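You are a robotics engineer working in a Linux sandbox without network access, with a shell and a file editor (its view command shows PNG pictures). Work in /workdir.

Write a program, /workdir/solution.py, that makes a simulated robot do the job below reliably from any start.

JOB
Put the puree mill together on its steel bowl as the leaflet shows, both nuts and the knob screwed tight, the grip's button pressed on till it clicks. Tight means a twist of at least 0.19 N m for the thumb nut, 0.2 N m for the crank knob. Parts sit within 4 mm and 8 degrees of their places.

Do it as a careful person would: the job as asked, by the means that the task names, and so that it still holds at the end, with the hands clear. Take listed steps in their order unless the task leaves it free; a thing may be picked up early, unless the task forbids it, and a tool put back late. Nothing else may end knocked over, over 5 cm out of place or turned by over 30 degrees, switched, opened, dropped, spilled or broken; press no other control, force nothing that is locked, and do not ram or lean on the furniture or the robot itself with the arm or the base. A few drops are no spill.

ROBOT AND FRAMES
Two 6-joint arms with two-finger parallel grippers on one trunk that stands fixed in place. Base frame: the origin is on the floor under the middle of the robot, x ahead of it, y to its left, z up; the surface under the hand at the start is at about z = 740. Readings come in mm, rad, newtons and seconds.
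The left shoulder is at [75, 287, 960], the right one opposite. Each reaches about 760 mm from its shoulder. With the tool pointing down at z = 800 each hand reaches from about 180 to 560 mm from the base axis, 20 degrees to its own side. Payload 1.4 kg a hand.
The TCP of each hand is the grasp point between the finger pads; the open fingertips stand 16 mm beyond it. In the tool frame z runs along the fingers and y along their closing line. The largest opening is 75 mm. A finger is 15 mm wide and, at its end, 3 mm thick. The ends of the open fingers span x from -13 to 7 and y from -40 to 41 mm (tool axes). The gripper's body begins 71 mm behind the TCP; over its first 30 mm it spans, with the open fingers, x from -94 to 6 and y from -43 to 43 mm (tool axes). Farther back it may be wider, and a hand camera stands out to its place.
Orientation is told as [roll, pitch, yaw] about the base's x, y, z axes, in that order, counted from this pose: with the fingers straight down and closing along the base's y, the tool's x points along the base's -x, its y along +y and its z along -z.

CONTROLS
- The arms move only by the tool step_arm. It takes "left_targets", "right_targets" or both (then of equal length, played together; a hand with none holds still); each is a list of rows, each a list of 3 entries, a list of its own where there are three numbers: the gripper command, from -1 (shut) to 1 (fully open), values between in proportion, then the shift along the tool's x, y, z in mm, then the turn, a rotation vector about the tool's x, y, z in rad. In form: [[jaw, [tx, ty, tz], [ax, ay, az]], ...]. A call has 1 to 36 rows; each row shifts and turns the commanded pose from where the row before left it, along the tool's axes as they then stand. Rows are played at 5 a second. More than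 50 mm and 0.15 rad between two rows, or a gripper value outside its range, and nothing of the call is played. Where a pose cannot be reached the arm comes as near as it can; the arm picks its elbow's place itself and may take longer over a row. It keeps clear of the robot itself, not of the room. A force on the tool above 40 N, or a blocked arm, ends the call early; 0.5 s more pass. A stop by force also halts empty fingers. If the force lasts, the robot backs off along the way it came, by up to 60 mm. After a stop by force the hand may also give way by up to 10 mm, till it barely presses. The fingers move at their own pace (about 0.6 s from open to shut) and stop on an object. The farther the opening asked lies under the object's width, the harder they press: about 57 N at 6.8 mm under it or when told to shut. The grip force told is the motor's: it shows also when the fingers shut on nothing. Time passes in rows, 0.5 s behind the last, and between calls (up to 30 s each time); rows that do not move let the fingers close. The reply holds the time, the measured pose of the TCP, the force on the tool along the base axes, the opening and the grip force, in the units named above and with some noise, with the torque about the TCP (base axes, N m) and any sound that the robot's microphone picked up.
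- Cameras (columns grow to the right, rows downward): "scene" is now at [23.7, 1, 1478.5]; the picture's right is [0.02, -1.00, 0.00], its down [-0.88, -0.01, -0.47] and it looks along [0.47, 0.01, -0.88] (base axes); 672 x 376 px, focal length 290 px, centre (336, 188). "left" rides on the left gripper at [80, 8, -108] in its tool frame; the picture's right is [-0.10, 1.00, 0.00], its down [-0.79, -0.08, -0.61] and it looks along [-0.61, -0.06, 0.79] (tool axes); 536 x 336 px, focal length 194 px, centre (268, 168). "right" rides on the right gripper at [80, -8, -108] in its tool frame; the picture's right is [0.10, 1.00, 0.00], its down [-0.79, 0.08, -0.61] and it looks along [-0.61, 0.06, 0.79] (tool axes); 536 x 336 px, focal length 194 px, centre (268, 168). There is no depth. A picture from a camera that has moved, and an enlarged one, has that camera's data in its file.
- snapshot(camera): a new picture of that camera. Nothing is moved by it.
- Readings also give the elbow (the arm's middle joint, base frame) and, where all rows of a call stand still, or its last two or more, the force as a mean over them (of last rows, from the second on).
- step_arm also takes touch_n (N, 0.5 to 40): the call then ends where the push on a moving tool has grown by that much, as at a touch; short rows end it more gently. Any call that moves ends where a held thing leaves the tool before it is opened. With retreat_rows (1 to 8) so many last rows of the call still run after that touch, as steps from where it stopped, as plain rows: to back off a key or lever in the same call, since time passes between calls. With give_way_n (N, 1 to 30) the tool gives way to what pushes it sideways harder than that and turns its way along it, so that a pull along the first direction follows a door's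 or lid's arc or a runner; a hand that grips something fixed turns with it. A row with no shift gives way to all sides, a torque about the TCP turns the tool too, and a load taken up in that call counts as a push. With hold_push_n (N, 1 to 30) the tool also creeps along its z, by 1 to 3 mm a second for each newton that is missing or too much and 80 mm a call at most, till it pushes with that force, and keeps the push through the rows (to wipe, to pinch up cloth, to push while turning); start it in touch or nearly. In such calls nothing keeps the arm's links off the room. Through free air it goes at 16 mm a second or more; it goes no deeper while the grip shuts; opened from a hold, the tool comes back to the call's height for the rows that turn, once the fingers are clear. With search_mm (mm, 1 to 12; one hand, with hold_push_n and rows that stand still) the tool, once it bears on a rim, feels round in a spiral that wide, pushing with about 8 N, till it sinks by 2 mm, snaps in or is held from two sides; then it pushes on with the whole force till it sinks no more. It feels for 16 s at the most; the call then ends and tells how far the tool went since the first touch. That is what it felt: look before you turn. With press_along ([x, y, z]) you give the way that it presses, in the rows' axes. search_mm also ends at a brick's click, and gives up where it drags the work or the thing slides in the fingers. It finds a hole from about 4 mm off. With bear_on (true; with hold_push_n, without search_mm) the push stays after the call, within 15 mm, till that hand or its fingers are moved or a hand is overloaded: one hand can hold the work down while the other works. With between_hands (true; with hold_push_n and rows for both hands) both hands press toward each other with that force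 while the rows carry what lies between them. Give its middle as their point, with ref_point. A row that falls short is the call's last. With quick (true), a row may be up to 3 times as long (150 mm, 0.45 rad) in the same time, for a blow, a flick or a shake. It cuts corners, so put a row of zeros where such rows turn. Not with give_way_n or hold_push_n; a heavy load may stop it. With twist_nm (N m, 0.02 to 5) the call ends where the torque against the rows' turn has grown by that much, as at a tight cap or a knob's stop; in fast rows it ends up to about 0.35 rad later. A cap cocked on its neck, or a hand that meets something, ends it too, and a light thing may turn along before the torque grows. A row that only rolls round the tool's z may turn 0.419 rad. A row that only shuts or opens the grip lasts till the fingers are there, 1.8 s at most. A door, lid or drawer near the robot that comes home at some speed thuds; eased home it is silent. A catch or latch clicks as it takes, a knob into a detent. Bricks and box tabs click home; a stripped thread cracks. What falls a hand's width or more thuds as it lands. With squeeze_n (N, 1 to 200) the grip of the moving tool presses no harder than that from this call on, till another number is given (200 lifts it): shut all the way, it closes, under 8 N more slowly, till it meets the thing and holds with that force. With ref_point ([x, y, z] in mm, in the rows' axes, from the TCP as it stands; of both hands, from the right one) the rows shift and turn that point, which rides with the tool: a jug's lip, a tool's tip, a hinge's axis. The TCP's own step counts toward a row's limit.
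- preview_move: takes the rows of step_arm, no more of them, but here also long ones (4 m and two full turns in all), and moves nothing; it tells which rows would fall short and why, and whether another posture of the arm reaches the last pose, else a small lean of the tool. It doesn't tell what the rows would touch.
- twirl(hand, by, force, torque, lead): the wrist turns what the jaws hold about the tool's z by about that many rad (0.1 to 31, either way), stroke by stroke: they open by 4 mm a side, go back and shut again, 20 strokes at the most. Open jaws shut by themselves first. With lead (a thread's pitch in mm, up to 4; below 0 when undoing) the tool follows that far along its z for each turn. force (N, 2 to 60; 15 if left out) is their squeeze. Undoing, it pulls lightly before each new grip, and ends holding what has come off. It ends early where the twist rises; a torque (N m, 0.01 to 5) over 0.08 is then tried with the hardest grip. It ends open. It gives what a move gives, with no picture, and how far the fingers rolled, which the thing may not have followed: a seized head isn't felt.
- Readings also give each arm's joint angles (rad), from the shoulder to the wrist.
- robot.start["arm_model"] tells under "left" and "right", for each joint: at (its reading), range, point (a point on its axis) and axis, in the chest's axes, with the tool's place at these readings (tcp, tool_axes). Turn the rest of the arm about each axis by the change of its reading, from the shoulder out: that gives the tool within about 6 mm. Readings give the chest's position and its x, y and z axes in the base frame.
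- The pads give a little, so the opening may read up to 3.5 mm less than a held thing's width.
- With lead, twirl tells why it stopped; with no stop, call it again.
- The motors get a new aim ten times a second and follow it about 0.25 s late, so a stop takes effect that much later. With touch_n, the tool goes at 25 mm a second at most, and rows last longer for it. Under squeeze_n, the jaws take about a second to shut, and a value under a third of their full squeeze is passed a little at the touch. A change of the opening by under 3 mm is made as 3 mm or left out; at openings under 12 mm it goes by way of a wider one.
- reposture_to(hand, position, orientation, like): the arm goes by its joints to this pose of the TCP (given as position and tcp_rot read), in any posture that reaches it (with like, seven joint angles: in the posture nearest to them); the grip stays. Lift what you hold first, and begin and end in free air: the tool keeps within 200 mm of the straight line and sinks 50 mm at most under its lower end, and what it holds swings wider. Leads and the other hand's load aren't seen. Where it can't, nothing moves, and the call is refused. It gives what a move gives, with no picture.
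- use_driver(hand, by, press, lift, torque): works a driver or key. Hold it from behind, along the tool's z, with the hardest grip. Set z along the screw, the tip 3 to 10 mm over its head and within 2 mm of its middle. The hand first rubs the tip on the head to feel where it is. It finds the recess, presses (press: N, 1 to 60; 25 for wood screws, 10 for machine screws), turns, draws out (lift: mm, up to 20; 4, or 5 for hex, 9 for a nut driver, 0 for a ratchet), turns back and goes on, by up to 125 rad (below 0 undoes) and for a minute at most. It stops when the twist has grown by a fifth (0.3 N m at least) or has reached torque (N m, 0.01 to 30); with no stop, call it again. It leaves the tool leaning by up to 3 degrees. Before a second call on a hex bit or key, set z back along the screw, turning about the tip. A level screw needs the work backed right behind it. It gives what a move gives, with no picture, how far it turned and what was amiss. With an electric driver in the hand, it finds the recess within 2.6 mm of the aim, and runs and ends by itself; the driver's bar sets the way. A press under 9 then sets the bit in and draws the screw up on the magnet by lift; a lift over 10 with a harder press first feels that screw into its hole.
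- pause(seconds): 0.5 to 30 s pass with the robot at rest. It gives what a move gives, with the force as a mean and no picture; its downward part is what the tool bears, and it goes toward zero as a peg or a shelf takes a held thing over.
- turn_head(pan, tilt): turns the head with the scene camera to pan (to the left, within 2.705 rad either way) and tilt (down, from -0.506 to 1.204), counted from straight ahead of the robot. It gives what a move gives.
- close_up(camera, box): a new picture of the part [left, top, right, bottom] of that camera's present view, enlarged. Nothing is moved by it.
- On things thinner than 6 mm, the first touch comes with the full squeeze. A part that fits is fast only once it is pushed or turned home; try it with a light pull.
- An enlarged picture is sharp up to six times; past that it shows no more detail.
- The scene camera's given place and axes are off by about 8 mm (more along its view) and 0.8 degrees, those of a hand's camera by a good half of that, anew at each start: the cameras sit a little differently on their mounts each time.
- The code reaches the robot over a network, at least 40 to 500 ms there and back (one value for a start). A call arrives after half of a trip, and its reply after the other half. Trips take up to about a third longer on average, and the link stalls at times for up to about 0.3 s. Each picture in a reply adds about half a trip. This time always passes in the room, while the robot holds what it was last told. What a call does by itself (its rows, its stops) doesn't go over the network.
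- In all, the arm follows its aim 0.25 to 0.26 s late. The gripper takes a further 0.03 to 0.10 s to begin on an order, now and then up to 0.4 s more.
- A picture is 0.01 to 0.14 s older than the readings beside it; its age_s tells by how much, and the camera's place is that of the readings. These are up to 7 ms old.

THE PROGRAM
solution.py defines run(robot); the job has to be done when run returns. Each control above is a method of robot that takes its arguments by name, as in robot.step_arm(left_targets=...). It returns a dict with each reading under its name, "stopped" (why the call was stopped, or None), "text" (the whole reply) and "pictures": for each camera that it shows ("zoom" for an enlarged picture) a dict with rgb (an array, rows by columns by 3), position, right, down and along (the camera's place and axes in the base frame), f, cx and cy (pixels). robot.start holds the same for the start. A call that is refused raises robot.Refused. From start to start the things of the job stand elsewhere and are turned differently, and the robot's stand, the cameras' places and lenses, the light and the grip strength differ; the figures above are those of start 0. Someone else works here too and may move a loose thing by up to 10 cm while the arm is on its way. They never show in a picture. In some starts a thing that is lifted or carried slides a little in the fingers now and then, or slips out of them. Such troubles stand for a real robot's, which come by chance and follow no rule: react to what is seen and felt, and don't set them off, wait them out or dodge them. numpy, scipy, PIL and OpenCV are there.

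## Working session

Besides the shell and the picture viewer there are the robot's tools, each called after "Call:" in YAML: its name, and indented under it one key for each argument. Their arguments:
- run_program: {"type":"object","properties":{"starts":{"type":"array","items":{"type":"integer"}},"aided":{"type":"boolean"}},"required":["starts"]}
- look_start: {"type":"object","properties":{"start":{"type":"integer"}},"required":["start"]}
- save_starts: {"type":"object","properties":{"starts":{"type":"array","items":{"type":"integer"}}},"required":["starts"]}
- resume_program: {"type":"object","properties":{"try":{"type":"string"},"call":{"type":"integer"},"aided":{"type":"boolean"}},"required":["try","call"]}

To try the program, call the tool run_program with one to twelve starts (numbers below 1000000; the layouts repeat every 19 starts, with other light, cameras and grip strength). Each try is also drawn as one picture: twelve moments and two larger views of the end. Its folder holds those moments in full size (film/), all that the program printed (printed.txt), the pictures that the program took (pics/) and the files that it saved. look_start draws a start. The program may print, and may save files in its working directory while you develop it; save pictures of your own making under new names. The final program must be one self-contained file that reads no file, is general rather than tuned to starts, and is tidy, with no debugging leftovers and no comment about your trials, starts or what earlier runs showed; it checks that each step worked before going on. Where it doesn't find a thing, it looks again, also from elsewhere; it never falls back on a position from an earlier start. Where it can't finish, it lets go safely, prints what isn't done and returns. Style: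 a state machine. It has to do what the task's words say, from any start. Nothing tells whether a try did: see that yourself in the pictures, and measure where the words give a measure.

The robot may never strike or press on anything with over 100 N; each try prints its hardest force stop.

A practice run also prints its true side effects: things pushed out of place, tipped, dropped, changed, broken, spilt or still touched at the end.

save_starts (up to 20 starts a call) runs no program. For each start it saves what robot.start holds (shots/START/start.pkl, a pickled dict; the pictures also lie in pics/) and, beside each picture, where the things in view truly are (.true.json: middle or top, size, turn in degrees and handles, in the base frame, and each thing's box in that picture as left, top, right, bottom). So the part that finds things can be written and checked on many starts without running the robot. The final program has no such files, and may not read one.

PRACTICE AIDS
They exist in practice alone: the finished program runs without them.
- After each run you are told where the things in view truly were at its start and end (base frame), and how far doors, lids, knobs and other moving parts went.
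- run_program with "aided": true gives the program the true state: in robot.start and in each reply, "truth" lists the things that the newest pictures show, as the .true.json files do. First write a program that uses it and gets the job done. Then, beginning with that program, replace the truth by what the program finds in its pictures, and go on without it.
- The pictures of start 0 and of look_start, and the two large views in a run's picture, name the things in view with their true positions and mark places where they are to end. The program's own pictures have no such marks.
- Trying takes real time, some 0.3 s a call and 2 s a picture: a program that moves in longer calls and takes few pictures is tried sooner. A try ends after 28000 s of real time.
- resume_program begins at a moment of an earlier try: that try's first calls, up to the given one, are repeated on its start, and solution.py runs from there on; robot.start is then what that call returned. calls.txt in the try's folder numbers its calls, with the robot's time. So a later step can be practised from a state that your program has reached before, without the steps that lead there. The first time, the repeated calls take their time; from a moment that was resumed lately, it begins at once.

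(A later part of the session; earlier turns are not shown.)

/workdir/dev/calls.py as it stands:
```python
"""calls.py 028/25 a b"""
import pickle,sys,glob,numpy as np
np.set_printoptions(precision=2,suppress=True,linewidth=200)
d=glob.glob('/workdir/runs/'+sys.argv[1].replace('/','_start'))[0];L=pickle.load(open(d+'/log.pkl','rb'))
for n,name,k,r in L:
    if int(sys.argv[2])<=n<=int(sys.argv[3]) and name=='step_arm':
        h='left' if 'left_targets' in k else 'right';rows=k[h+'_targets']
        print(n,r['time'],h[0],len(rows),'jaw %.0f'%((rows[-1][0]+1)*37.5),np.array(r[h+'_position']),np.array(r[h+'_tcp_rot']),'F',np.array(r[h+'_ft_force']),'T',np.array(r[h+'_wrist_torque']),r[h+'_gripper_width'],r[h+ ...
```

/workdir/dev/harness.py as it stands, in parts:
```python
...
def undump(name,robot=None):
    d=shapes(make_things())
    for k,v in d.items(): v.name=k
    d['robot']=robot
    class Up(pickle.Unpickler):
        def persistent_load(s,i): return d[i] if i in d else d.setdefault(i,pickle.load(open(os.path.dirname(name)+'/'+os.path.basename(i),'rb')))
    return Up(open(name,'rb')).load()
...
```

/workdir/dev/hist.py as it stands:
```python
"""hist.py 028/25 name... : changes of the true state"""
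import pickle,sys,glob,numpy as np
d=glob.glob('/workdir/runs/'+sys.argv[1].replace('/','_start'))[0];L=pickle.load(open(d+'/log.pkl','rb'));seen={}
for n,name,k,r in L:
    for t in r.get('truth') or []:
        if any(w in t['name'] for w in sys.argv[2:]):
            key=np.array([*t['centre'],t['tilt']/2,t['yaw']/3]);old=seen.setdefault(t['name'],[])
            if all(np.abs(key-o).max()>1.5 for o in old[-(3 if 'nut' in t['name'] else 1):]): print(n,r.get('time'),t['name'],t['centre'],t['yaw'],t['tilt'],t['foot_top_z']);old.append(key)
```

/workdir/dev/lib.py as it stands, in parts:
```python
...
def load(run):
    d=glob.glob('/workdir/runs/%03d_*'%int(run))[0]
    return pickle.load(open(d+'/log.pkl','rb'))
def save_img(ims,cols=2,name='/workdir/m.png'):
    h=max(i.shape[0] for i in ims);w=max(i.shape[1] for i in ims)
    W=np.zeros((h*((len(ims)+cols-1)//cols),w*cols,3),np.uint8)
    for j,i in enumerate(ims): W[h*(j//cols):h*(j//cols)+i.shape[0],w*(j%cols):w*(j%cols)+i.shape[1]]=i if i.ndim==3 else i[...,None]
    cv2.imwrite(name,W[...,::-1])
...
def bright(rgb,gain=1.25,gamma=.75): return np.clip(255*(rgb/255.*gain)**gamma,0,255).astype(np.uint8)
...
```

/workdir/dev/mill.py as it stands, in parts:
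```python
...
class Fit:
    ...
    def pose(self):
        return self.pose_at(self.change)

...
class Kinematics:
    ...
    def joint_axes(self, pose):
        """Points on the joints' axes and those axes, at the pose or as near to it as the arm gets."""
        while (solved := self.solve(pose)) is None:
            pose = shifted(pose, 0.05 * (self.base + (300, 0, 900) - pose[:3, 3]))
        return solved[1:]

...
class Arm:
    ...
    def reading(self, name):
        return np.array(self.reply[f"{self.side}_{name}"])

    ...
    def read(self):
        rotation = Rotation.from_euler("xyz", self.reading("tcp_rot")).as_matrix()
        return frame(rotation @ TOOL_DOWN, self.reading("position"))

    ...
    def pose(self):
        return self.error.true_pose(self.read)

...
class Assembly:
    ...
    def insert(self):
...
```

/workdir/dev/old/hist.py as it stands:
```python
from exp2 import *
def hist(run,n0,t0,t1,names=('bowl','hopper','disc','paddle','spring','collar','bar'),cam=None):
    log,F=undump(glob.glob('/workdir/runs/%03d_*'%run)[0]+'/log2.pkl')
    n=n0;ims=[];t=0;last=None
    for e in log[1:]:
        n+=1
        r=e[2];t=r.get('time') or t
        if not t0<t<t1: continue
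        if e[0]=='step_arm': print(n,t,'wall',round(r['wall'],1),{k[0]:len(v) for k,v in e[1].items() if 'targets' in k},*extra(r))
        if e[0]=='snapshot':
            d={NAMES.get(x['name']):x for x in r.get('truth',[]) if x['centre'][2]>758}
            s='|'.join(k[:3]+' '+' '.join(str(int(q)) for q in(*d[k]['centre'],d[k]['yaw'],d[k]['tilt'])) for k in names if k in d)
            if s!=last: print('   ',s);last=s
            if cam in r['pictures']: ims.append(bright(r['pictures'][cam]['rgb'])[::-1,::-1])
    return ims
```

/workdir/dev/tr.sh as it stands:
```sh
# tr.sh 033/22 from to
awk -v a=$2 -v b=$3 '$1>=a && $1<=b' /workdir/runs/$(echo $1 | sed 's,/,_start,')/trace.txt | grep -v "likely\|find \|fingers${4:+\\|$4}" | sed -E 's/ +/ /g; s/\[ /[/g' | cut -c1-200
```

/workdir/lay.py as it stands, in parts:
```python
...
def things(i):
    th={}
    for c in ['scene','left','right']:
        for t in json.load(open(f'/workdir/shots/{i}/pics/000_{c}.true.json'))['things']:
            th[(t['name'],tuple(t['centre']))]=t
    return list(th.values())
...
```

```bash
cd /workdir && cat src/80_skills.py src/90_machine.py; cat dev/harness.py
```

```text
# ---------------------------------------------------------------- handwork

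PITCH = 1.0
TIGHT, TIGHT_ENOUGH = 0.36, 0.27


def take(bench, arm, part, grasp):
    """Closes the fingers on the part, after a look at where it is now."""
    above = part.approach(part.pose @ grasp)
    arm.set_jaws(part.span)
    bench.make_way(arm, part.pose @ grasp)
    bench.travel(arm, above, shake=True)
    views = bench.close_ups([arm], part.points())
    if not bench.measure(part, views, (3, 3, 0, 0, 0, 0.04), (7, 7, 0, 0, 0, 0.2)):
        part.pose = None
        raise Setback(f"the {part.name} is no longer where it was seen")
    if norm(part.approach(part.pose @ grasp)[:2, 3] - arm.pose[:2, 3]) > 4:
        arm.shake_to(part.approach(part.pose @ grasp))
    bench.settle(arm, part.pose @ grasp, 1.8)
    arm.set_jaws(0)
    if not arm.grips(part.width):
        arm.set_jaws(part.span)
        arm.move(part.approach(part.pose @ grasp), pace=12)
        raise Setback(f"the fingers missed the {part.name}")
    arm.held, arm.hold = part, inverse(grasp)


def lift(arm, rise):
    pose, arm.load = arm.pose, arm.held.weight
    arm.move(pose, shifted(pose, rise * UP), pace=8)


def confirm_hold(arm):
    if not arm.grips(arm.held.width):
        raise Setback(f"the {arm.held.name} slipped")


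def let_go(arm, rise):
    """Opens the fingers and lifts them off the part."""
    part, pose, arm.load = arm.held, arm.pose, 0.0
    part.pose, arm.held = pose @ arm.hold, None
    arm.move(pose, pace=4)
    arm.set_jaws(part.span)
    arm.move(arm.within_reach(shifted(pose, rise * UP)), pace=12)


def set_down(bench, arm, goal):
    part, tool = arm.held, goal @ inverse(arm.hold)
    bench.make_way(arm, tool)
    bench.travel(arm, shifted(tool, 20 * UP), shake=True)
    confirm_hold(arm)
    bench.locate_hand(arm)
    arm.move(shifted(tool, -4 * UP), pace=4)
    if arm.pose[2, 3] > tool[2, 3] + 7:
        arm.move(shifted(tool, LIFT * UP), pace=8)
        raise Setback(f"the {part.name} does not come down to the table")
    let_go(arm, part.height - part.tip_z + 14)
    part.pose = goal


def wind(arm, pose, roll, sink=0.0, step=0.3, **options):
    """Turns the hand about the upright axis of the pose, to that roll, while it sinks a little."""
    start = pose @ inverse(arm.hold)
    offset = arm.kinematics.roll(start)
    first, last = arm.kinematics.roll(arm.pose) - offset, roll - offset
    shares = np.linspace(0, 1, int(abs(last - first) / step) + 2)[1:]
    return arm.move(*(shifted(pose, -share * sink * UP) @ spun(first + share * (last - first)) @ inverse(arm.hold)
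                      for share in shares), spin=0.44, quick=True, **options)


def work_down(bench, arm, seat):
    """Lowers the held part with a light circling; returns whether it got home, or as far as its catch."""
    part, tool = arm.held, seat @ inverse(arm.hold)
    swing = {"crank": 1.2 * DEG, "bar": 0.3 * DEG}.get(part.name, 0.0)

    def height():
        return (arm.pose @ arm.hold)[2, 3] - seat[2, 3]

    def circle(top, bottom, rows, sway):
        command = arm.command_for(shifted(tool, bottom * UP)) @ arm.hold
        arm.play([shifted(command, rise * UP + sway * heading(1.5 * row)) @ spun(sway * swing * np.sin(0.6 * row)) @ inverse(arm.hold)
                  for row, rise in enumerate(np.linspace(top - bottom, 0, rows))] + [command @ inverse(arm.hold)])

    aim = now = height()
    sways = [4.0, 3.2, 2.4]
    while True:
        top, aim = aim, max(now - (12 if now > part.entry - 14 or swing else 30), part.catch - 3)
        circle(top, aim, 12, 2.4)
        now = height()
        trace("down", round(aim, 1), round(now, 1))
        while now > max(aim + 3.5, part.catch + 1.5):
            bench.locate_hand(arm)
            now = height()
            trace("stuck", round(now, 1))
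            if now < part.catch + 2.2 or not sways:
                return now < part.catch + 2.2
            aim = now - 6
            arm.move(shifted(tool, (now + 5) * UP), pace=4)
            circle(now + 2, aim, 30, sways.pop())
            now = height()
        if aim <= part.catch - 3:
            return True


def lower_disc(bench, arm, seat):
    """Stops a little short of the seat, so that the disc slides home by itself and isn't wedged in the cone."""
    arm.move(shifted(seat, 6 * UP) @ inverse(arm.hold), pace=5)
    return (arm.pose @ arm.hold)[2, 3] < seat[2, 3] + 16


def brace(bench, arm, pose, width):
    """Takes hold of the mill, to keep it from turning."""
    arm.opening = width + 20
    arm.shake_to(*arm.kinematics.sweep(arm.pose, backed(pose, 60))[1::2], backed(pose, 30))
    bench.locate_hand(arm)
    bench.settle(arm, pose, 1.3)
    arm.set_jaws(0)
    if not arm.grips(width):
        raise Setback(f"the {arm.side} hand has no hold on the mill")


def unbrace(arm, pose, width):
    arm.set_jaws(width + 20)
    arm.move(backed(pose, 60), pace=12)


def tighten(arm, pose, last_roll, idle):
    """Turns on in small steps with the hardest grip; returns the greatest twist beyond that of idle turning."""
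    arm.set_jaws(0)
    roll, twist = arm.kinematics.roll(arm.pose), 0.0
    while twist < TIGHT and roll > last_roll:
        roll -= 0.1 if twist > 0.1 else 0.25
        wind(arm, pose, max(roll, last_roll))
        twist = max(twist, arm.reading("wrist_torque")[2] - idle)
        trace("tighten", round(roll, 2), arm.reading("wrist_torque")[2], round(idle, 2), change_between(arm.command, arm.read))
    return twist


def screw_down(bench, plan, arm):
    """Runs the held part down its thread stroke by stroke and tightens it; returns the twist reached."""
    part = arm.held
    low, high = plan.stroke(part)
    part.pose, arm.held, arm.load = upright(*(arm.pose @ arm.hold)[:3, 3]), None, 0.0
    idle, twist, seated = [], 0.0, False
    for stroke in range(int(2 * np.pi * (part.catch + 3) / PITCH / (high - low))):
        travel = PITCH * (high - low) / (2 * np.pi)
        if seated:
            twist = tighten(arm, part.pose, low, np.median(idle or [0.1]))
        else:
            arm.set_jaws(part.width - 5)
            seated = wind(arm, part.pose, low, travel, twist_nm=0.2)
            idle += [] if seated else [arm.reading("wrist_torque")[2]]
        trace("stroke", stroke, seated, round(arm.kinematics.roll(arm.pose), 2), arm.reading("wrist_torque")[2], arm.reading("gripper_width"), arm.reading("gripper_force"), arm.reply["stopped"])
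        arm.set_jaws(part.span)
        if twist >= TIGHT_ENOUGH:
            return twist
        part.pose = shifted(part.pose, -min(travel, max(part.pose[2, 3] - plan.seat(part)[2, 3], 0)) * UP)
        arm.hold = inverse(plan.turning(arm, part, part.pose, 0)) @ part.pose
        if stroke == 0:
            bench.locate_hand(arm)
        wind(arm, part.pose, high, step=0.4)
        if seated or stroke % 3 == 0:
            if not bench.measure(part, bench.close_ups(bench.arms, part.points()), (1.5, 1.5, 0.7, 0, 0, 0), (4, 4, 2, 0, 0, 0)):
                raise Setback(f"the {part.name} is not on its thread")
            trace("nut", change_between(plan.seat(part), part.pose)[:3], arm.pose[:3, 3] - part.pose[:3, 3])
    raise Setback(f"the {part.name} does not come tight")


def press_on(arm, seat):
    """Pushes the held part straight down, harder and harder, till it clicks."""
    tool, clicked = seat @ inverse(arm.hold), False
    for push in range(8, 37, 7):
        arm.load = -push
        arm.move(tool, pace=5)
        trace("press", push, arm.reading("ft_force"), change_between(tool, arm.pose), arm.reply.get("heard"))
        if clicked := "click" in str(arm.reply.get("heard")):
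            break
    arm.load = 0.0
    arm.move(tool, pace=10)
    return clicked


# ---------------------------------------------------------------- the state machine

State = enum.Enum("State", "CALIBRATE SEARCH CHOOSE RELOCATE FETCH ALIGN INSERT SCREW PRESS CHECK RECOVER FINISH END")


class Assembly:
    """Each state is the method of its name, which returns the next state."""

    MOST_SETBACKS = 14
    MOST_RELOCATIONS = 30
    MOST_INSERTS = 4

    def __init__(self, robot):
        self.robot = robot
        self.bench = Bench(robot)
        self.plan = self.move = self.seat = None
        self.setbacks = self.relocations = self.inserts = 0
        self.fastened = set()

    def run(self, state=State.CALIBRATE):
        while state is not State.END:
            try:
                state = getattr(self, state.name.lower())()
            except (Setback, self.robot.Refused) as setback:
                print(f"Setback: {setback}.")
                self.setbacks += 1
                if self.setbacks > self.MOST_SETBACKS:
                    state = State.FINISH
                elif state is not State.CALIBRATE:
                    state = State.RECOVER

    def calibrate(self):
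        self.bench.adjust_map(self.bench.map_table())
        self.bench.survey()
        return State.SEARCH

    def search(self):
        """Looks with the hands' cameras for parts that the scene camera doesn't show."""
        bench = self.bench
        for arm, azimuth in itertools.product(bench.arms, (15, -20, -50)):
            missing = [part for part in bench.parts if part.pose is None]
            if missing:
                polar = (400, azimuth * DEG * SIDES[arm.side], 990, -0.4 * SIDES[arm.side], 0, -15 * DEG, 0)
                bench.travel(arm, arm.within_reach(arm.kinematics.from_polar(polar)))
                view = arm.look(bench.table)
                bench.take_stock(Overview(view, [view]), missing)
        if self.bench.next_part and self.bench.next_part.pose is None:
            raise Setback(f"the {self.bench.next_part.name} is nowhere to be seen")
        return State.CHOOSE

    def choose(self):
        if self.bench.next_part is None:
            return State.FINISH
        if self.bench.next_part.pose is None:
            return State.RECOVER
        self.plan = self.plan or Plan(self.bench)
        self.move, mounting = self.plan.next_transfer()
        return State.FETCH if mounting else State.RELOCATE

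    def relocate(self):
        _, arm, part, _, goal = self.move
        self.relocations += 1
        if self.relocations > self.MOST_RELOCATIONS:
            return State.FINISH
        self.pick_up()
        lift(arm, part.hover if part.perched else LIFT)
        set_down(self.bench, arm, goal)
        return State.CHOOSE

    def fetch(self):
        _, arm, part, _, self.seat = self.move
        self.pick_up()
        self.inserts = 0
        offset = part.pose[:3, 3] - self.seat[:3, 3]
        if part.catch and norm(offset[:2]) < 4 and abs(offset[2]) < part.catch + 2:
            return State.SCREW if part.threaded else State.PRESS
        lift(arm, max(part.hover - offset[2], 10) if part.perched else LIFT)
        if part.host is not None:
            return State.ALIGN
        set_down(self.bench, arm, self.seat)
        return State.CHECK

    def post_watch(self, *visits):
        """Brings the idle hand to where it sees the work from the side; returns whether there is such a place.

        It keeps clear of the working hand, also where that visits the given poses.
        """
        _, arm, part, grasp, goal = self.move
        poses = [arm.pose, *visits] + [shifted(goal @ grasp, rise * UP) for rise in (0, part.hover, part.hover + 35)]
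        if part.threaded and goal[2, 3] > TABLE_Z + 40:
            poses += [self.plan.turning(arm, part, goal, roll) for roll in np.linspace(*self.plan.stroke(part), 7)]
        watcher = self.bench.other(arm)
        for pose in self.plan.watch_poses(watcher, [arm.within_reach(pose) for pose in poses]):
            if norm(change_between(watcher.pose, pose) * (1, 1, 1, 200, 200, 200)) < 20:
                return True
            if way := self.bench.route(watcher, pose):
                watcher.move(*way, pace=45)
                watcher.set_jaws(FULL_OPENING)
                return True
        return False

    def pick_up(self):
        _, arm, part, grasp, _ = self.move
        if not self.post_watch(*(shifted(part.pose @ grasp, rise * UP) for rise in (0, 80, 160))):
            self.bench.park(self.bench.other(arm))
        take(self.bench, arm, part, grasp)

    def two_views(self, points):
        if not self.post_watch():
            raise Setback("the idle hand has no place to watch from")
        return self.bench.close_ups(self.bench.arms, points)

    def align(self):
        """Holds the part over its place and measures both with two cameras."""
        bench, (_, arm, part, _, _) = self.bench, self.move
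        hover = shifted(self.seat, part.hover * UP) @ inverse(arm.hold)
        if self.inserts:
            arm.shake_to(hover, pace=8)
        else:
            bench.travel(arm, hover, shake=True)
        confirm_hold(arm)
        points = [part.points(arm.pose @ arm.hold), part.points(shifted(self.seat, (part.entry - 15) * UP))]
        views = self.two_views(np.vstack(points))
        if not bench.measure_hold(arm, views) or tilt_of(arm.pose @ arm.hold) > 15 * DEG:
            raise Setback(f"the {part.name} does not lie well in the fingers")
        spin = yaw_of(self.seat) - yaw_of(self.plan.seat(part))
        if not bench.measure(bench.things[part.host], views, (2, 2, 0.5, 0, 0, 0.02), (7, 7, 0.5, 0, 0, 0.2)):
            raise Setback(f"the {part.host} is no longer where it was seen")
        self.seat = self.plan.seat(part) @ spun(spin)
        return State.INSERT

    def insert(self):
        bench, (_, arm, part, _, _) = self.bench, self.move
        seat = self.seat
        if part.threaded:
            roll = self.plan.stroke(part)[1]
            wind(arm, shifted(seat, part.hover * UP), roll, 5)
            bench.locate_hand(arm)
            seat = seat @ spun(roll - arm.kinematics.roll(seat @ inverse(arm.hold)))
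        bench.settle(arm, shifted(seat, (part.entry + 4.5) * UP) @ inverse(arm.hold), 1.0)
        home = (lower_disc if part.name == "disc" else work_down)(bench, arm, seat)
        confirm_hold(arm)
        if not home:
            self.inserts += 1
            arm.move(shifted(seat, part.hover * UP) @ inverse(arm.hold), pace=6)
            if self.inserts == self.MOST_INSERTS:
                raise Setback(f"the {part.name} does not go on")
            return State.ALIGN
        if part.catch:
            return State.SCREW if part.threaded else State.PRESS
        let_go(arm, self.clear_rise(part))
        part.pose = seat
        return State.CHECK

    @staticmethod
    def clear_rise(part):
        return max(part.hover, part.height + 14) - part.tip_z

    def screw(self):
        _, arm, part, _, _ = self.move
        holder, grip = self.bench.other(arm), self.plan.brace(part)
        self.post_watch()
        try:
            brace(self.bench, holder, *grip)
            print(f"The {part.name} is tightened with {screw_down(self.bench, self.plan, arm):.2f} N m.")
            self.fastened.add(part)
        finally:
            arm.held = part
            let_go(arm, self.clear_rise(part))
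            unbrace(holder, *grip)
        return State.CHECK

    def press(self):
        _, arm, part, _, _ = self.move
        if press_on(arm, self.seat):
            print(f"The {part.name} clicked.")
            self.fastened.add(part)
        let_go(arm, self.clear_rise(part))
        return State.CHECK

    def find_hopper(self, part):
        """Follows the mill, with the part that lies on it, if the work has shifted it."""
        hopper = self.bench.things["hopper"]
        before = hopper.pose
        if not self.bench.measure(hopper, self.two_views(hopper.points()), (2, 2, 0.5, 0, 0, 0.02), (9, 9, 0.5, 0, 0, 0.3)):
            raise Setback("the hopper is no longer where it was seen")
        part.pose = shifted(part.pose, apply(hopper.pose @ inverse(before), part.pose[:3, 3]) - part.pose[:3, 3])

    def check(self):
        """Looks whether the part that was let go sits in its place."""
        bench, part = self.bench, self.move.part
        if part.host and part.host != "bowl":
            self.find_hopper(part)
        seat = self.plan.seat(part)
        if part.period == np.pi and abs(wrapped(yaw_of(part.pose) - yaw_of(seat))) > np.pi / 2:
            part.pose = part.pose @ spun(np.pi)
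        part.pose = upright(*part.pose[:3, 3], yaw_of(part.pose))
        views = self.two_views(part.points())
        free = np.array([1, 1, 1, 1, 1, 1] if part.host else [1, 1, 0, 0, 0, 0])
        if not bench.measure(part, views, free * (2.5, 2.5, 2.5, 0.015, 0.015, 0.04), free * (6, 6, 6, 0.05, 0.05, 0.08)):
            part.pose = None
            raise Setback(f"the {part.name} is not on the mill")
        offset = part.pose[:3, 3] - seat[:3, 3]
        trace("check", part.name, offset, round(tilt_of(part.pose) / DEG, 1), round(wrapped(yaw_of(part.pose) - yaw_of(seat)) / DEG, 1))
        if norm(offset[:2]) > (6 if part.host else 15) or abs(offset[2]) > 2.2 or tilt_of(part.pose) > 5 * DEG:
            self.fastened.discard(part)
            raise Setback(f"the {part.name} is not home")
        if part.catch and part not in self.fastened:
            raise Setback(f"the {part.name} is not fast")
        part.pose = upright(*part.pose[:2, 3], seat[2, 3] + offset[2] / 3, yaw_of(part.pose))
        part.mounted = True
        print(f"The {part.name} is in place.")
        return State.CHOOSE

    def free_hands(self):
        """Puts down what is still held and brings both arms out of the way."""
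        for arm in self.bench.arms:
            if arm.held and arm.reading("gripper_width") < 2:
                arm.held.pose, arm.held, arm.load = None, None, 0.0
            if arm.held:
                self.put_aside(arm)
        for arm in sorted(self.bench.arms, key=lambda one: -abs(one.pose[1, 3])):
            self.bench.park(arm)

    def put_aside(self, arm):
        part = arm.held
        offset = (arm.pose @ arm.hold)[:3, 3] - self.plan.seat(part)[:3, 3]
        if part.host and norm(offset[:2]) < 4 and offset[2] < part.entry - 4:
            let_go(arm, self.clear_rise(part))
            return
        for spot in self.plan.aside(arm, part):
            goal = min((upright(*spot, yaw=yaw) for yaw in ALL_ROUND),
                       key=lambda pose: abs(arm.kinematics.roll(pose @ inverse(arm.hold))))
            if self.plan.hand_cost(arm, part, goal, inverse(arm.hold)) < np.inf:
                set_down(self.bench, arm, goal)
                return
        raise Setback(f"there is no place to put the {part.name} down")

    def recover(self):
        self.free_hands()
        self.bench.picture_scene()
        self.bench.survey()
        return State.SEARCH

    def finish(self):
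        try:
            self.free_hands()
        except (Setback, self.robot.Refused) as setback:
            print(f"The hands may not be clear: {setback}.")
        missing = [part.name for part in self.bench.parts if not part.mounted]
        print(f"Not done: {', '.join(missing)}." if missing else "The mill is assembled.")
        return State.END


def run(robot):
    Assembly(robot).run()
"""Practice harness: logs, overlays, checkpoints."""
from lib import *
import traceback,builtins
NAMES={'mill bowl':'bowl','mill hopper':'hopper','sieve disc':'disc','mill paddle':'paddle','mill spring':'spring','thrust collar':'collar','cross bar':'bar','mill crank':'crank','wooden grip':'grip','grip button':'button','crank knob':'knob','thumb nut':'nut','bar rest':'rest'}
class Rec:
    def __init__(s,robot,base=0): s.r=robot;s.start=robot.start;s.Refused=robot.Refused;s.n=base;s.t=robot.start['time'];s.log=[];s.truth={};s.note(robot.start)
    def note(s,r):
        if r.get('truth'):
            new={}
            for t in r['truth']: new.setdefault(NAMES.get(t['name'],t['name']),[]).append(t)
            s.truth.update(new)
    def __getattr__(s,n):
        def f(**k):
            r=getattr(s.r,n)(**k);s.n+=1;s.t=r.get('time',s.t);s.note(r)
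            s.log.append((s.n,n,k,{a:b for a,b in r.items() if a!='pictures'}))
            if r.get('heard'): mill.trace('HEARD',r['heard'])
            return r
        return f
View.__getstate__=lambda v:{k:x for k,x in v.__dict__.items() if k not in('smooth','edge_cache')}
View.__setstate__=lambda v,d:v.__dict__.update(d,edge_cache={})
def shapes(things): return {**{n:t.shape for n,t in things.items()},'FINGER':FINGER,'PALM':PALM,'TRUNK':TRUNK[0]}
_big={}
def dump(obj,A,name):
    ids={id(s):n for n,s in shapes(A.bench.things).items()};ids[id(A.robot)]='robot'
    for o in (A.bench.table,A.bench.tiles):
        if o is None: continue
        if id(o) not in _big: _big[id(o)]=(o,os.path.abspath(f'ck/big{A.robot.n}_{len(_big)}.pkl'));pickle.dump(o,open(_big[id(o)][1],'wb'))
        ids[id(o)]=_big[id(o)][1]
    class Pk(pickle.Pickler):
        def persistent_id(s,o): return ids.get(id(o))
    with open(name,'wb') as f: Pk(f).dump(obj)
def undump(name,robot=None):
    d=shapes(make_things())
    for k,v in d.items(): v.name=k
    d['robot']=robot
    class Up(pickle.Unpickler):
        def persistent_load(s,i): return d[i] if i in d else d.setdefault(i,pickle.load(open(os.path.dirname(name)+'/'+os.path.basename(i),'rb')))
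    return Up(open(name,'rb')).load()
def rundir(run): return glob.glob('/workdir/runs/%03d_*'%int(run))[0]
def tr(A,name,near):
    ts=A.robot.truth.get(name.split()[-1],[])
    if not ts: return ''
    t=min(ts,key=lambda t:norm(np.array(t['centre'])-near[:3,3]));return f"T{t['centre'][:2]} z{t['foot_top_z']} yaw{t['yaw']} tilt{t['tilt']}"
def harness(most=0,resume=None,stop=None):
    def run(robot):
        os.makedirs('ck',exist_ok=True);rec=Rec(robot);f=open('trace.txt','w',buffering=1)
        mill.trace=lambda *a:builtins.print(f'{rec.n} {rec.t:.0f}',*a,file=f)
        def say(*a):
            mill.trace('##',*a)
            if 'in place' not in a[0]: builtins.print(f'[{rec.n} t{rec.t:.0f}]',*a)
        mill.print=say;state=State.CALIBRATE
        if resume and rec.t>1:
            rec.n=resume[1];state,A=undump(glob.glob(resume[0]+f'/ck/s{resume[1]:04d}_*.pkl')[0],rec)
        else: A=Assembly(rec)
        Assembly.MOST_SETBACKS=most+A.setbacks
        for st in State:
            if st is State.END: continue
            def wrap(st=st,g=getattr(Assembly,st.name.lower())):
                def h(a):
                    m=a.move;mill.trace('==',st.name,*((m.arm.side,m.part.name) if m and st.name not in('CHOOSE','SEARCH','RECOVER') else ()),
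                        *((round(m.cost,1),m.arm.kinematics.to_polar(m.part.pose@m.grasp),m.arm.kinematics.to_polar(m.goal@m.grasp)) if st.name in('FETCH','RELOCATE') else ()))
                    if st.name not in('CALIBRATE',) and not glob.glob(f'ck/s{rec.n:04d}_*'): dump((st,a),a,f'ck/s{rec.n:04d}_{st.name}.pkl')
                    if st is State.FINISH and a.bench.next_part or stop and stop(a,st): return State.END
                    return g(a)
                return h
            setattr(Assembly,st.name.lower(),wrap())
        _init=Fit.__init__;fits=[]
        def init(s,*a,**k): _init(s,*a,**k);fits.append(s);del fits[:-2]
        Fit.__init__=init
        _m,_h=Bench.measure,Bench.measure_hold
        def measure(b,part,views,*sp):
            before=part.pose;fits.clear();ok=_m(b,part,views,*sp)
            mill.trace('measure',part.name,ok,[(round(float(x.score),2),x.seen) for x in fits],show(change_between(before,part.pose)),part.pose[:3,3],round(yaw_of(part.pose)/DEG,1),tr(A,part.name,part.pose))
            dump(list(fits),A,f'ck/f{rec.n:04d}_{part.name.replace(" ","")}.pkl');return ok
        def measure_hold(b,arm,views):
            before=arm.pose@arm.hold;fits.clear();ok=_h(b,arm,views);now=arm.pose@arm.hold
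            mill.trace('hold',arm.held.name,ok,[(round(float(x.score),2),x.seen) for x in fits],show(change_between(before,now)),now[:3,3],round(yaw_of(now)/DEG,1),tr(A,arm.held.name,now))
            dump(list(fits),A,f'ck/f{rec.n:04d}_hold.pkl');return ok
        Bench.measure,Bench.measure_hold=measure,measure_hold
        _l=Arm.look
        def look(arm,table):
            p=arm.pose;v=_l(arm,table);mill.trace('look',arm.side,len(v.matched[0]) if v.matched else 'NOMATCH',show(change_between(p,arm.pose)));return v
        Arm.look=look
        _g=Arm.grips
        def grips(arm,w): r=_g(arm,w);mill.trace('grips',arm.side,r,w,arm.reading('gripper_width'),arm.reading('gripper_force'));return r
        Arm.grips=grips
        try: A.run(state)
        except Exception: builtins.print(traceback.format_exc()[-900:])
        builtins.print(f'end call {rec.n} t{rec.t:.0f} mounted {len(A.bench.mill)} cpu {time.process_time():.0f}')
        pickle.dump(rec.log,open('log.pkl','wb'))
    return run
```

```bash
cd /workdir && sh dev/tr.sh 033/25 295 345 | head -70; python3 dev/calls.py 033/25 303 316; ls runs/033_start25/ck | tail -30; ls runs/033_start25 dev/old
```

```text
295 526 hold left nut True [(0.68, 256)] [0.09 -0.39 -0.4 0.02 -0.17 0. ] [362.11 35.62 896.95] -59.5 T[360.0, 36.0] z[896.0, 911.0] yaw-9.0 tilt0
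295 526 measure hopper True [(0.63, 714)] [0.28 0.15 0.45 0. 0. -0.32] [362.63 -49.07 800.33] 90.0 T[361.0, -49.0] z[800.0, 884.0] yaw91.0 tilt0
295 526 == INSERT left left nut
297 531 look left 198 [-1.11 -1.28 -1.74 0.04 0.01 -0.19]
299 535 look left 195 [1.13 1.03 0.74 -0.1 -0.13 0.3 ]
299 535 settle [0.77 1.33 -0.84 0. -0. 0.01]
301 540 look left 192 [-0.09 0.14 -0.01 -0.05 0.08 -0.06]
301 540 settle [-1.1 0.03 -0.43 0. 0. -0. ]
302 543 down 4.1 5.7
303 547 down 2.6 5.0
303 547 grips left True 26 24.4 53.6
303 547 == SCREW left left nut
305 553 look right 87 [-0.11 -0.04 0.77 0.01 -0.14 -0.16]
307 558 look right 98 [-0.03 -0.94 0.04 -0.45 -0.2 -0.27]
307 558 settle [1.19 -15.56 11.74 -0.04 -0.01 -0.05]
309 562 look right 113 [0.43 -1.66 0.61 0. 0.13 -0.1 ]
309 562 settle [1.86 -15.77 11.41 -0.03 0.01 -0.04]
315 569 ## Setback: the right arm stopped: stopped in row 5 (right hand): the force on the tool passed its limit at 41 N (the readings are from after the stop); the commanded pose is now the measured 
315 569 == RECOVER
324 581 == SEARCH
324 581 == CHOOSE
324 581 == FETCH left left nut 0.7 [401.69 -0.72 897.29 -0.03 -0. -0.01 -0. ] [403.05 -0.72 892.33 -0.89 0. 0. 0. ]
330 602 look left 228 [-0.42 -0.24 -0.21 -0.01 -0.05 -0. ]
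331 602 measure left nut True [(0.63, 229)] [0.17 -1.01 0.01 0. -0. 0. ] [362.95 34.9 877.3 ] 92.3 T[360.0, 35.0] z[878.0, 892.0] yaw140.0 tilt0
333 606 look left 204 [0.04 -0.02 0.19 0.11 0.04 -0. ]
333 606 settle [0.1 -0.41 1.3 -0. -0. 0. ]
334 608 grips left True 26 24.6 54.4
334 608 == SCREW left left nut
338 615 look right NOMATCH [0. 0. 0. 0. 0. 0.]
344 624 ## Setback: the right arm stopped: stopped in row 9 (right hand): the force on the tool passed its limit at 115 N (the readings are from after the stop); the commanded pose is now the measured
344 624 == RECOVER
303 546.6 l 13 jaw 0 [362.7  32.5 899.3] [-0.04  0.    1.19] F [-1.8  1.3 -0.9] T [0.06 0.19 0.  ] 24.4 53.6  
304 553.3 r 30 jaw 50 [ 364.6 -162.9  891. ] [-0.02 -0.75  1.62] F [-1.1 -0.7 -0.3] T [-0.01  0.   -0.01] 50.0 0.1  
306 557.8 r 18 jaw 50 [ 365.7 -157.7  881. ] [-0.02 -0.72  1.58] F [-0.9 -8.6 10.9] T [-0.05  0.26  0.27] 50.1 0.4  
308 562.4 r 18 jaw 50 [ 365.9 -156.2  880.1] [ 0.01 -0.73  1.57] F [ -2.4 -15.3  19.4] T [-0.01  0.54  0.47] 50.3 0.8  
310 564.2 r 18 jaw 50 [ 360.5 -161.6  878.9] [ 0.03 -0.69  1.54] F [-1.5 -1.2  1.6] T [-0.13  0.1   0.01] 50.0 0.0  stopped in row 5 (right hand): the force on the tool passed its limit 
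311 565.0 l 1 jaw 0 [361.9  32.9 899.9] [-0.04  0.    1.19] F [-1.1  0.5 -0.4] T [-0.05 -0.02 -0.02] 24.4 54.3  
312 566.0 l 1 jaw 42 [362.7  32.8 900.1] [-0.04  0.01  1.19] F [ 0.5 -0.1  0.1] T [ 0.03 -0.01  0.01] 42.3 0.1  
313 567.2 l 3 jaw 42 [362.1  33.2 920. ] [-0.03  0.    1.19] F [-1.5  1.4 -1.1] T [-0.01 -0.05 -0.01] 42.3 0.0  
314 568.0 r 1 jaw 50 [ 361.8 -161.1  879.1] [ 0.02 -0.7   1.55] F [-1.5 -1.1  1.8] T [-0.11  0.07  0.  ] 50.0 0.6  
315 569.0 r 2 jaw 50 [ 365.7 -148.1  892.3] [-0.06 -0.83  1.74] F [-6.9  2.  -0.6] T [-0.03  0.02 -0.04] 50.0 0.1  
316 575.8 r 31 jaw 50 [ 131.6 -500.9  965.8] [ 0.06  0.05 -1.09] F [-0.6  1.2 -4.3] T [-0.08 -0.07  0.04] 50.0 0.1  
s0121_CHOOSE.pkl
s0131_ALIGN.pkl
s0136_INSERT.pkl
s0144_CHECK.pkl
s0152_CHOOSE.pkl
s0160_ALIGN.pkl
s0165_INSERT.pkl
s0173_CHECK.pkl
s0181_CHOOSE.pkl
s0193_ALIGN.pkl
s0198_INSERT.pkl
s0208_CHECK.pkl
s0216_CHOOSE.pkl
s0226_ALIGN.pkl
s0231_INSERT.pkl
s0241_CHECK.pkl
s0249_CHOOSE.pkl
s0259_ALIGN.pkl
s0264_INSERT.pkl
s0272_CHECK.pkl
s0280_CHOOSE.pkl
s0289_ALIGN.pkl
s0295_INSERT.pkl
s0303_SCREW.pkl
s0315_RECOVER.pkl
s0324_SEARCH.pkl
s0334_SCREW.pkl
s0344_RECOVER.pkl
s0353_SEARCH.pkl
s0360_FINISH.pkl
dev/old:
dims.py
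exp.py
exp2.py
found20.pkl
found21.pkl
found22.pkl
found23.pkl
found24.pkl
found25.pkl
found26.pkl
found27.pkl
found28.pkl
found29.pkl
found30.pkl
found31.pkl
found32.pkl
found33.pkl
found34.pkl
found35.pkl
found36.pkl
found37.pkl
found38.pkl
hist.py
mock.py
reg0.py
reg1.py
reg2.py
sv.py
t1.py
t10.py
t11.py
t12.py
t13.py
t14.py
t15.py
t16.py
t17.py
t18.py
t19.py
t2.py
t20.py
t21.py
t3.py
t4.py
t5.py
t6.py
t7.py
t8.py
t9.py
tp20.pkl
tp21.pkl
tp22.pkl
tp23.pkl
tp24.pkl
tp25.pkl
tp26.pkl
tp27.pkl
tp28.pkl
tp29.pkl
tp30.pkl
tp31.pkl
tp32.pkl
tp33.pkl
tp34.pkl
tp35.pkl
tp36.pkl
tp37.pkl
tp38.pkl
wall.py

runs/033_start25:
calls.txt
ck
film
film.png
log.pkl
pics
printed.txt
solution.py
trace.txt
```

```bash
cd /workdir && cat dev/lib.py dev/pics.py dev/calls.py; cat > /tmp/a.py <<'E'
import sys;sys.path.insert(0,'/workdir/dev')
from harness import *
st,A=undump('runs/033_start25/ck/s0303_SCREW.pkl')
log=pickle.load(open('runs/033_start25/log.pkl','rb'))
arm=A.bench.arms[1]
print(arm.kinematics.limits.T)
for n,name,k,r in log:
    if 303<=n<=344 and name=='step_arm' and 'right_targets' in k:
        arm.reply=r
        pts,axes=arm.kinematics.joint_axes(arm.read)
        F=arm.reading('ft_force');T=arm.reading('wrist_torque')
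        tau=np.cross(axes,arm.read[:3,3]-pts)@F/1000+axes@T
        print(n,r['right_joint angles'],np.round(tau,2),r['right_elbow'])
for t in A.bench.things.values(): print(t.name,None if t.pose is None else t.pose[:3,3].round())
E
python3 /tmp/a.py; ls runs/033_start25/film runs/033_start25/pics | tail -50
```

```text
import glob,sys,types,pickle,time,os,json
_src=''.join(open(f).read() for f in sorted(glob.glob('/workdir/src/*.py')))
open('/workdir/dev/_mill_%d.py'%os.getpid(),'w').write(_src); os.replace('/workdir/dev/_mill_%d.py'%os.getpid(),'/workdir/dev/mill.py')
sys.dont_write_bytecode=True
import mill
from mill import *
from base import Log
np.set_printoptions(precision=2,suppress=True,linewidth=200)
def show(c): return np.r_[c[:3],c[3:]/DEG]
def load(run):
    d=glob.glob('/workdir/runs/%03d_*'%int(run))[0]
    return pickle.load(open(d+'/log.pkl','rb'))
def save_img(ims,cols=2,name='/workdir/m.png'):
    h=max(i.shape[0] for i in ims);w=max(i.shape[1] for i in ims)
    W=np.zeros((h*((len(ims)+cols-1)//cols),w*cols,3),np.uint8)
    for j,i in enumerate(ims): W[h*(j//cols):h*(j//cols)+i.shape[0],w*(j%cols):w*(j%cols)+i.shape[1]]=i if i.ndim==3 else i[...,None]
    cv2.imwrite(name,W[...,::-1])
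I4=np.eye(4)
def bright(rgb,gain=1.25,gamma=.75): return np.clip(255*(rgb/255.*gain)**gamma,0,255).astype(np.uint8)
def overlay(view,bodies,others=(),size=(536,400),crop=True,label='',margin=12):
    t=EdgeTrack(view,bodies,others)
    px=view.project(t.points)
    lo,hi=(px.min(0)-margin,px.max(0)+margin) if crop and len(px) else (np.zeros(2),view.size-1.)
    s=np.min(np.array(size)/(hi-lo)); o=(lo+hi)/2-np.array(size)/2/s
    im=cv2.warpAffine(bright(view.rgb),np.array([[s,0,-o[0]*s],[0,s,-o[1]*s]]),size,flags=cv2.INTER_CUBIC)
    for p in np.round((px-o)*s).astype(int):
        if 0<=p[0]<size[0] and 0<=p[1]<size[1]: im[p[1],p[0]:p[0]+2]=(255,0,255) if im[p[1],p[0],0]<im[p[1],p[0],1]+30. else (0,255,255)
    cv2.putText(im,str(label),(3,12),0,.45,(255,255,0))
    return im
def plane(v,o,ex,ey,xr,yr,s,step=10,gain=1.25,gamma=.75):
    X,Y=np.meshgrid(np.arange(xr[0],xr[1],1/s),np.arange(yr[1],yr[0],-1/s))
    uv=v.project(np.array(o)+X[...,None]*ex+Y[...,None]*ey).astype(np.float32)
    im=bright(cv2.remap(v.rgb,uv[...,0],uv[...,1],cv2.INTER_CUBIC),gain,gamma)
    ov=im.copy()
    for x in range(int(np.ceil(xr[0]/step))*step,int(xr[1]),step):
        u=int(round((x-xr[0])*s)); cv2.line(ov,(u,0),(u,im.shape[0]),(0,0,255),1); cv2.putText(im,str(x),(u+1,10),0,.35,(255,255,0))
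    for y in range(int(np.ceil(yr[0]/step))*step,int(yr[1]),step):
        u=int(round((yr[1]-y)*s)); cv2.line(ov,(0,u),(im.shape[1],u),(0,0,255),1); cv2.putText(im,str(y),(0,u-1),0,.35,(255,255,0))
    return cv2.addWeighted(im,.8,ov,.2,0)
def side(v,o,xr,yr,s,step=5,**k):
    o=np.array(o,float);return plane(v,o,unit(np.cross(o-v.pose[:3,3],UP)),UP,xr,yr,s,step,**k)
"""pics.py 028/32 call... : the pictures of these calls"""
from lib import *
d=glob.glob('/workdir/runs/'+sys.argv[1].replace('/','_start'))[0]
calls=[int(l.split()[0]) for l in open(d+'/calls.txt') if 'snapshot' in l or 'close_up' in l]
files=[f for f in sorted(glob.glob(d+'/pics/*.png'),key=lambda f:int(os.path.basename(f).split('_')[0]))]
m=dict(zip(calls[::-1],files[::-1]));ims=[]
for n in map(int,sys.argv[2:]):
    im=np.ascontiguousarray(bright(cv2.imread(m[n])[...,::-1]));im=cv2.resize(im,(536,int(536*im.shape[0]/im.shape[1])),interpolation=cv2.INTER_AREA);cv2.putText(im,str(n),(3,14),0,.5,(255,255,0));ims.append(im)
save_img(ims,min(len(ims),3 if len(ims)!=4 else 2))
"""calls.py 028/25 a b"""
import pickle,sys,glob,numpy as np
np.set_printoptions(precision=2,suppress=True,linewidth=200)
d=glob.glob('/workdir/runs/'+sys.argv[1].replace('/','_start'))[0];L=pickle.load(open(d+'/log.pkl','rb'))
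for n,name,k,r in L:
    if int(sys.argv[2])<=n<=int(sys.argv[3]) and name=='step_arm':
        h='left' if 'left_targets' in k else 'right';rows=k[h+'_targets']
        print(n,r['time'],h[0],len(rows),'jaw %.0f'%((rows[-1][0]+1)*37.5),np.array(r[h+'_position']),np.array(r[h+'_tcp_rot']),'F',np.array(r[h+'_ft_force']),'T',np.array(r[h+'_wrist_torque']),r[h+'_gripper_width'],r[h+'_gripper_force'],r.get('heard') or '',(r['stopped'] or '')[:70])
[[-2.58 -1.54  0.03 -1.54  0.03 -2.06]
 [ 3.02  2.06  3.05  1.54  3.11  2.06]]
304 [0.182, 0.19, 0.0, 2.044, 0.763, 0.833, -1.377] [-0.07  0.18  0.47  0.28 -0.1   0.06] [129.0, -287.0, 1219.0]
306 [0.215, 0.19, 0.0, 2.077, 0.677, 0.874, -1.29] [-2.23 -2.89 -1.64  0.52 -0.38  0.  ] [128.9, -284.8, 1219.1]
308 [0.211, 0.211, 0.0, 2.059, 0.696, 0.859, -1.299] [-3.87 -5.03 -2.52  1.24 -0.5   0.12] [134.0, -284.0, 1218.1]
310 [0.213, 0.199, 0.0, 2.066, 0.716, 0.89, -1.285] [-0.14 -0.22  0.31  0.48 -0.1   0.13] [131.0, -285.1, 1219.0]
314 [0.213, 0.199, 0.0, 2.066, 0.71, 0.888, -1.285] [-0.12 -0.32  0.22  0.43 -0.06  0.11] [131.0, -285.1, 1219.0]
315 [0.187, 0.23, 0.0, 2.014, 0.787, 0.747, -1.478] [1.62 0.64 2.26 1.44 0.45 0.33] [139.1, -284.9, 1217.2]
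316 [-1.239, 0.002, 0.0, 1.892, 1.311, 1.518, -0.154] [ 0.01  0.73  1.07 -0.03 -0.   -0.06] [67.1, -319.0, 1224.1]
325 [0.737, -0.798, 0.0, 2.506, 0.637, 1.491, -0.037] [-0.76 -0.48 -1.35 -0.86 -0.55 -0.24] [-65.0, -414.0, 1144.1]
326 [0.738, -0.798, 0.0, 2.51, 0.634, 1.491, -0.038] [ 0.08 -0.14 -0.38 -0.22  0.05 -0.02] [-65.0, -414.0, 1144.1]
335 [0.738, -0.798, 0.0, 2.51, 0.634, 1.491, -0.038] [-0.14 -0.19 -0.41 -0.17 -0.08 -0.  ] [-65.0, -414.0, 1144.1]
336 [0.738, -0.798, 0.0, 2.51, 0.634, 1.491, -0.038] [-0.21 -0.24 -0.35 -0.03 -0.14 -0.04] [-65.0, -414.0, 1144.1]
337 [0.244, 0.216, 0.0, 2.115, 0.578, 0.749, -1.332] [ 0.28 -0.49 -0.19  0.11  0.25  0.04] [135.0, -281.2, 1218.0]
339 [0.248, 0.18, 0.0, 2.121, 0.511, 0.81, -1.255] [0.24 0.51 1.06 0.54 0.05 0.14] [124.9, -282.9, 1220.0]
343 [0.248, 0.18, 0.0, 2.121, 0.51, 0.81, -1.253] [0.16 0.16 0.61 0.38 0.07 0.06] [124.9, -282.9, 1220.0]
344 [0.122, 0.126, 0.0, 2.051, 0.885, 0.836, -1.412] [ 0.1   0.34 -0.25 -0.46  0.01 -0.06] [113.2, -293.0, 1221.9]
leaflet [862.  33. 740.]
hopper [363. -49. 800.]
bar [363. -48. 866.]
rest [367. 207. 740.]
bowl [362. -49. 740.]
disc [364. -49. 803.]
paddle [364. -50. 806.]
crank [395. 390. 740.]
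left nut [442. 299. 740.]
right nut [ 452. -348.  740.]
knob [ 395. -285.  740.]
collar [364. -49. 859.]
grip [ 367. -350.  740.]
button [ 456. -182.  740.]
spring [363. -49. 845.]
339_left.json
339_left.png
341_left.json
341_left.png
346_right.json
346_right.png
348_right.json
348_right.png
350_right.json
350_right.png
360_scene.json
360_scene.png
361_zoom.json
361_zoom.png
362_zoom.json
362_zoom.png
363_zoom.json
363_zoom.png
364_zoom.json
364_zoom.png
365_zoom.json
365_zoom.png
366_zoom.json
366_zoom.png
372_left.json
372_left.png
373_zoom.json
373_zoom.png
375_left.json
375_left.png
381_right.json
381_right.png
390_scene.json
390_scene.png
391_zoom.json
391_zoom.png
392_zoom.json
392_zoom.png
393_zoom.json
393_zoom.png
394_zoom.json
394_zoom.png
395_zoom.json
395_zoom.png
396_zoom.json
396_zoom.png
402_left.json
402_left.png
403_zoom.json
403_zoom.png
```

View /workdir/runs/033_start25/film.png

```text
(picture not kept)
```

```bash
cd /workdir && cat > /tmp/a.py <<'E'
import sys;sys.path.insert(0,'/workdir/dev')
from harness import *
d='runs/033_start25'
calls=[int(l.split()[0]) for l in open(d+'/calls.txt') if 'snapshot' in l or 'close_up' in l]
files=[f for f in sorted(glob.glob(d+'/pics/*.png'),key=lambda f:int(os.path.basename(f).split('_')[0]))]
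m=dict(zip(calls[::-1],files[::-1]));ims=[]
for n in (305,309):
    im=bright(cv2.imread(m[n])[...,::-1],1.4,.6);ims.append(cv2.resize(im,None,fx=2,fy=2,interpolation=cv2.INTER_CUBIC)[::-1,::-1])
save_img(ims,1)
E
python3 /tmp/a.py; python3 dev/hist.py 033/25 hopper bar | tail -12; grep -n "text" -c runs/033_start25/calls.txt; python3 - <<'E'
import pickle
L=pickle.load(open('/workdir/runs/033_start25/log.pkl','rb'))
for n,name,k,r in L:
    if n in(306,310): print(r['text'][:1500]);print()
E
```

```text
267 484.2 cross bar [361.0, -49.0, 883.0] -89.0 1 [879.0, 887.0]
268 487.4 cross bar [361.0, -49.0, 871.0] -89.0 1 [867.0, 876.0]
269 490.6 cross bar [361.0, -49.0, 869.0] -89.0 1 [866.0, 873.0]
303 546.6 mill hopper [358.0, -51.0, 842.0] 89.0 0 [800.0, 885.0]
303 546.6 cross bar [351.0, -50.0, 875.0] -97.0 5 [866.0, 884.0]
306 557.8 cross bar [351.0, -49.0, 872.0] -96.0 4 [865.0, 879.0]
337 615.1 mill hopper [373.0, -59.0, 842.0] 98.0 0 [800.0, 884.0]
337 615.1 cross bar [365.0, -60.0, 873.0] -88.0 5 [866.0, 880.0]
339 618.5 mill hopper [381.0, -64.0, 842.0] 99.0 0 [800.0, 884.0]
339 618.5 cross bar [379.0, -64.0, 879.0] -83.0 6 [866.0, 892.0]
344 624.0 mill hopper [381.0, -66.0, 842.0] 90.0 0 [800.0, 884.0]
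344 624.0 cross bar [380.0, -66.0, 869.0] -90.0 0 [866.0, 872.0]
0
time: 557.8
left_position: [362.8, 33.0, 899.3]
left_tcp_rot: [-0.039, 0.0, 1.189]
left_ft_force: [-2.2, 1.0, 0.3]
left_wrist_torque: [-0.01, -0.04, 0.02]
left_gripper_width: 24.4
left_gripper_force: 53.6
left_joint angles: [0.62, 0.457, 0.0, 1.585, 1.063, 1.58, 1.808]
left_elbow: [171.0, 221.0, 1197.2]
right_position: [365.7, -157.7, 881.0]
right_tcp_rot: [-0.016, -0.719, 1.58]
right_ft_force: [-0.9, -8.6, 10.9]
right_wrist_torque: [-0.05, 0.26, 0.27]
right_gripper_width: 50.1
right_gripper_force: 0.4
right_joint angles: [0.215, 0.19, 0.0, 2.077, 0.677, 0.874, -1.29]
right_elbow: [128.9, -284.8, 1219.1]
right joints allow a turn about the tool's z of: [3.491, -0.698]
chest position: [-0.2, -0.0, 960.0]
chest axes: [[1.0, 0.0, 0.0002], [0.0, 1.0, 0.0002], [-0.0002, -0.0002, 1.0]]
head pan, tilt: [-0.002, 1.049]

time: 564.2
left_position: [362.9, 33.1, 899.4]
left_tcp_rot: [-0.039, 0.0, 1.189]
left_ft_force: [-0.3, -0.7, -0.4]
left_wrist_torque: [-0.03, -0.01, -0.04]
left_gripper_width: 24.4
left_gripper_force: 54.1
left_joint angles: [0.62, 0.456, 0.0, 1.585, 1.063, 1.58, 1.808]
left_elbow: [171.0, 221.0, 1197.2]
right_position: [360.5, -161.6, 878.9]
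right_tcp_rot: [0.03, -0.695, 1.543]
right_ft_force: [-1.5, -1.2, 1.6]
right_wrist_torque: [-0.13, 0.1, 0.01]
right_gripper_width: 50.0
right_gripper_force: 0.0
right_joint angles: [0.213, 0.199, 0.0, 2.066, 0.716, 0.89, -1.285]
right_elbow: [131.0, -285.1, 1219.0]
right joints allow a turn about the tool's z of: [3.491, -0.698]
chest position: [-0.0, 0.1, 960.0]
chest axes: [[1.0, 0.0, 0.0], [0.0, 1.0, 0.0], [0.0, 0.0, 1.0]]
head pan, tilt: [-0.002, 1.049]
stops so far: 1, the hardest at 41 N
stopped in row 5 (right hand): the force on the tool passed its limit at 41 N (the readings are from after the stop); the commanded pose is now the measured one
```

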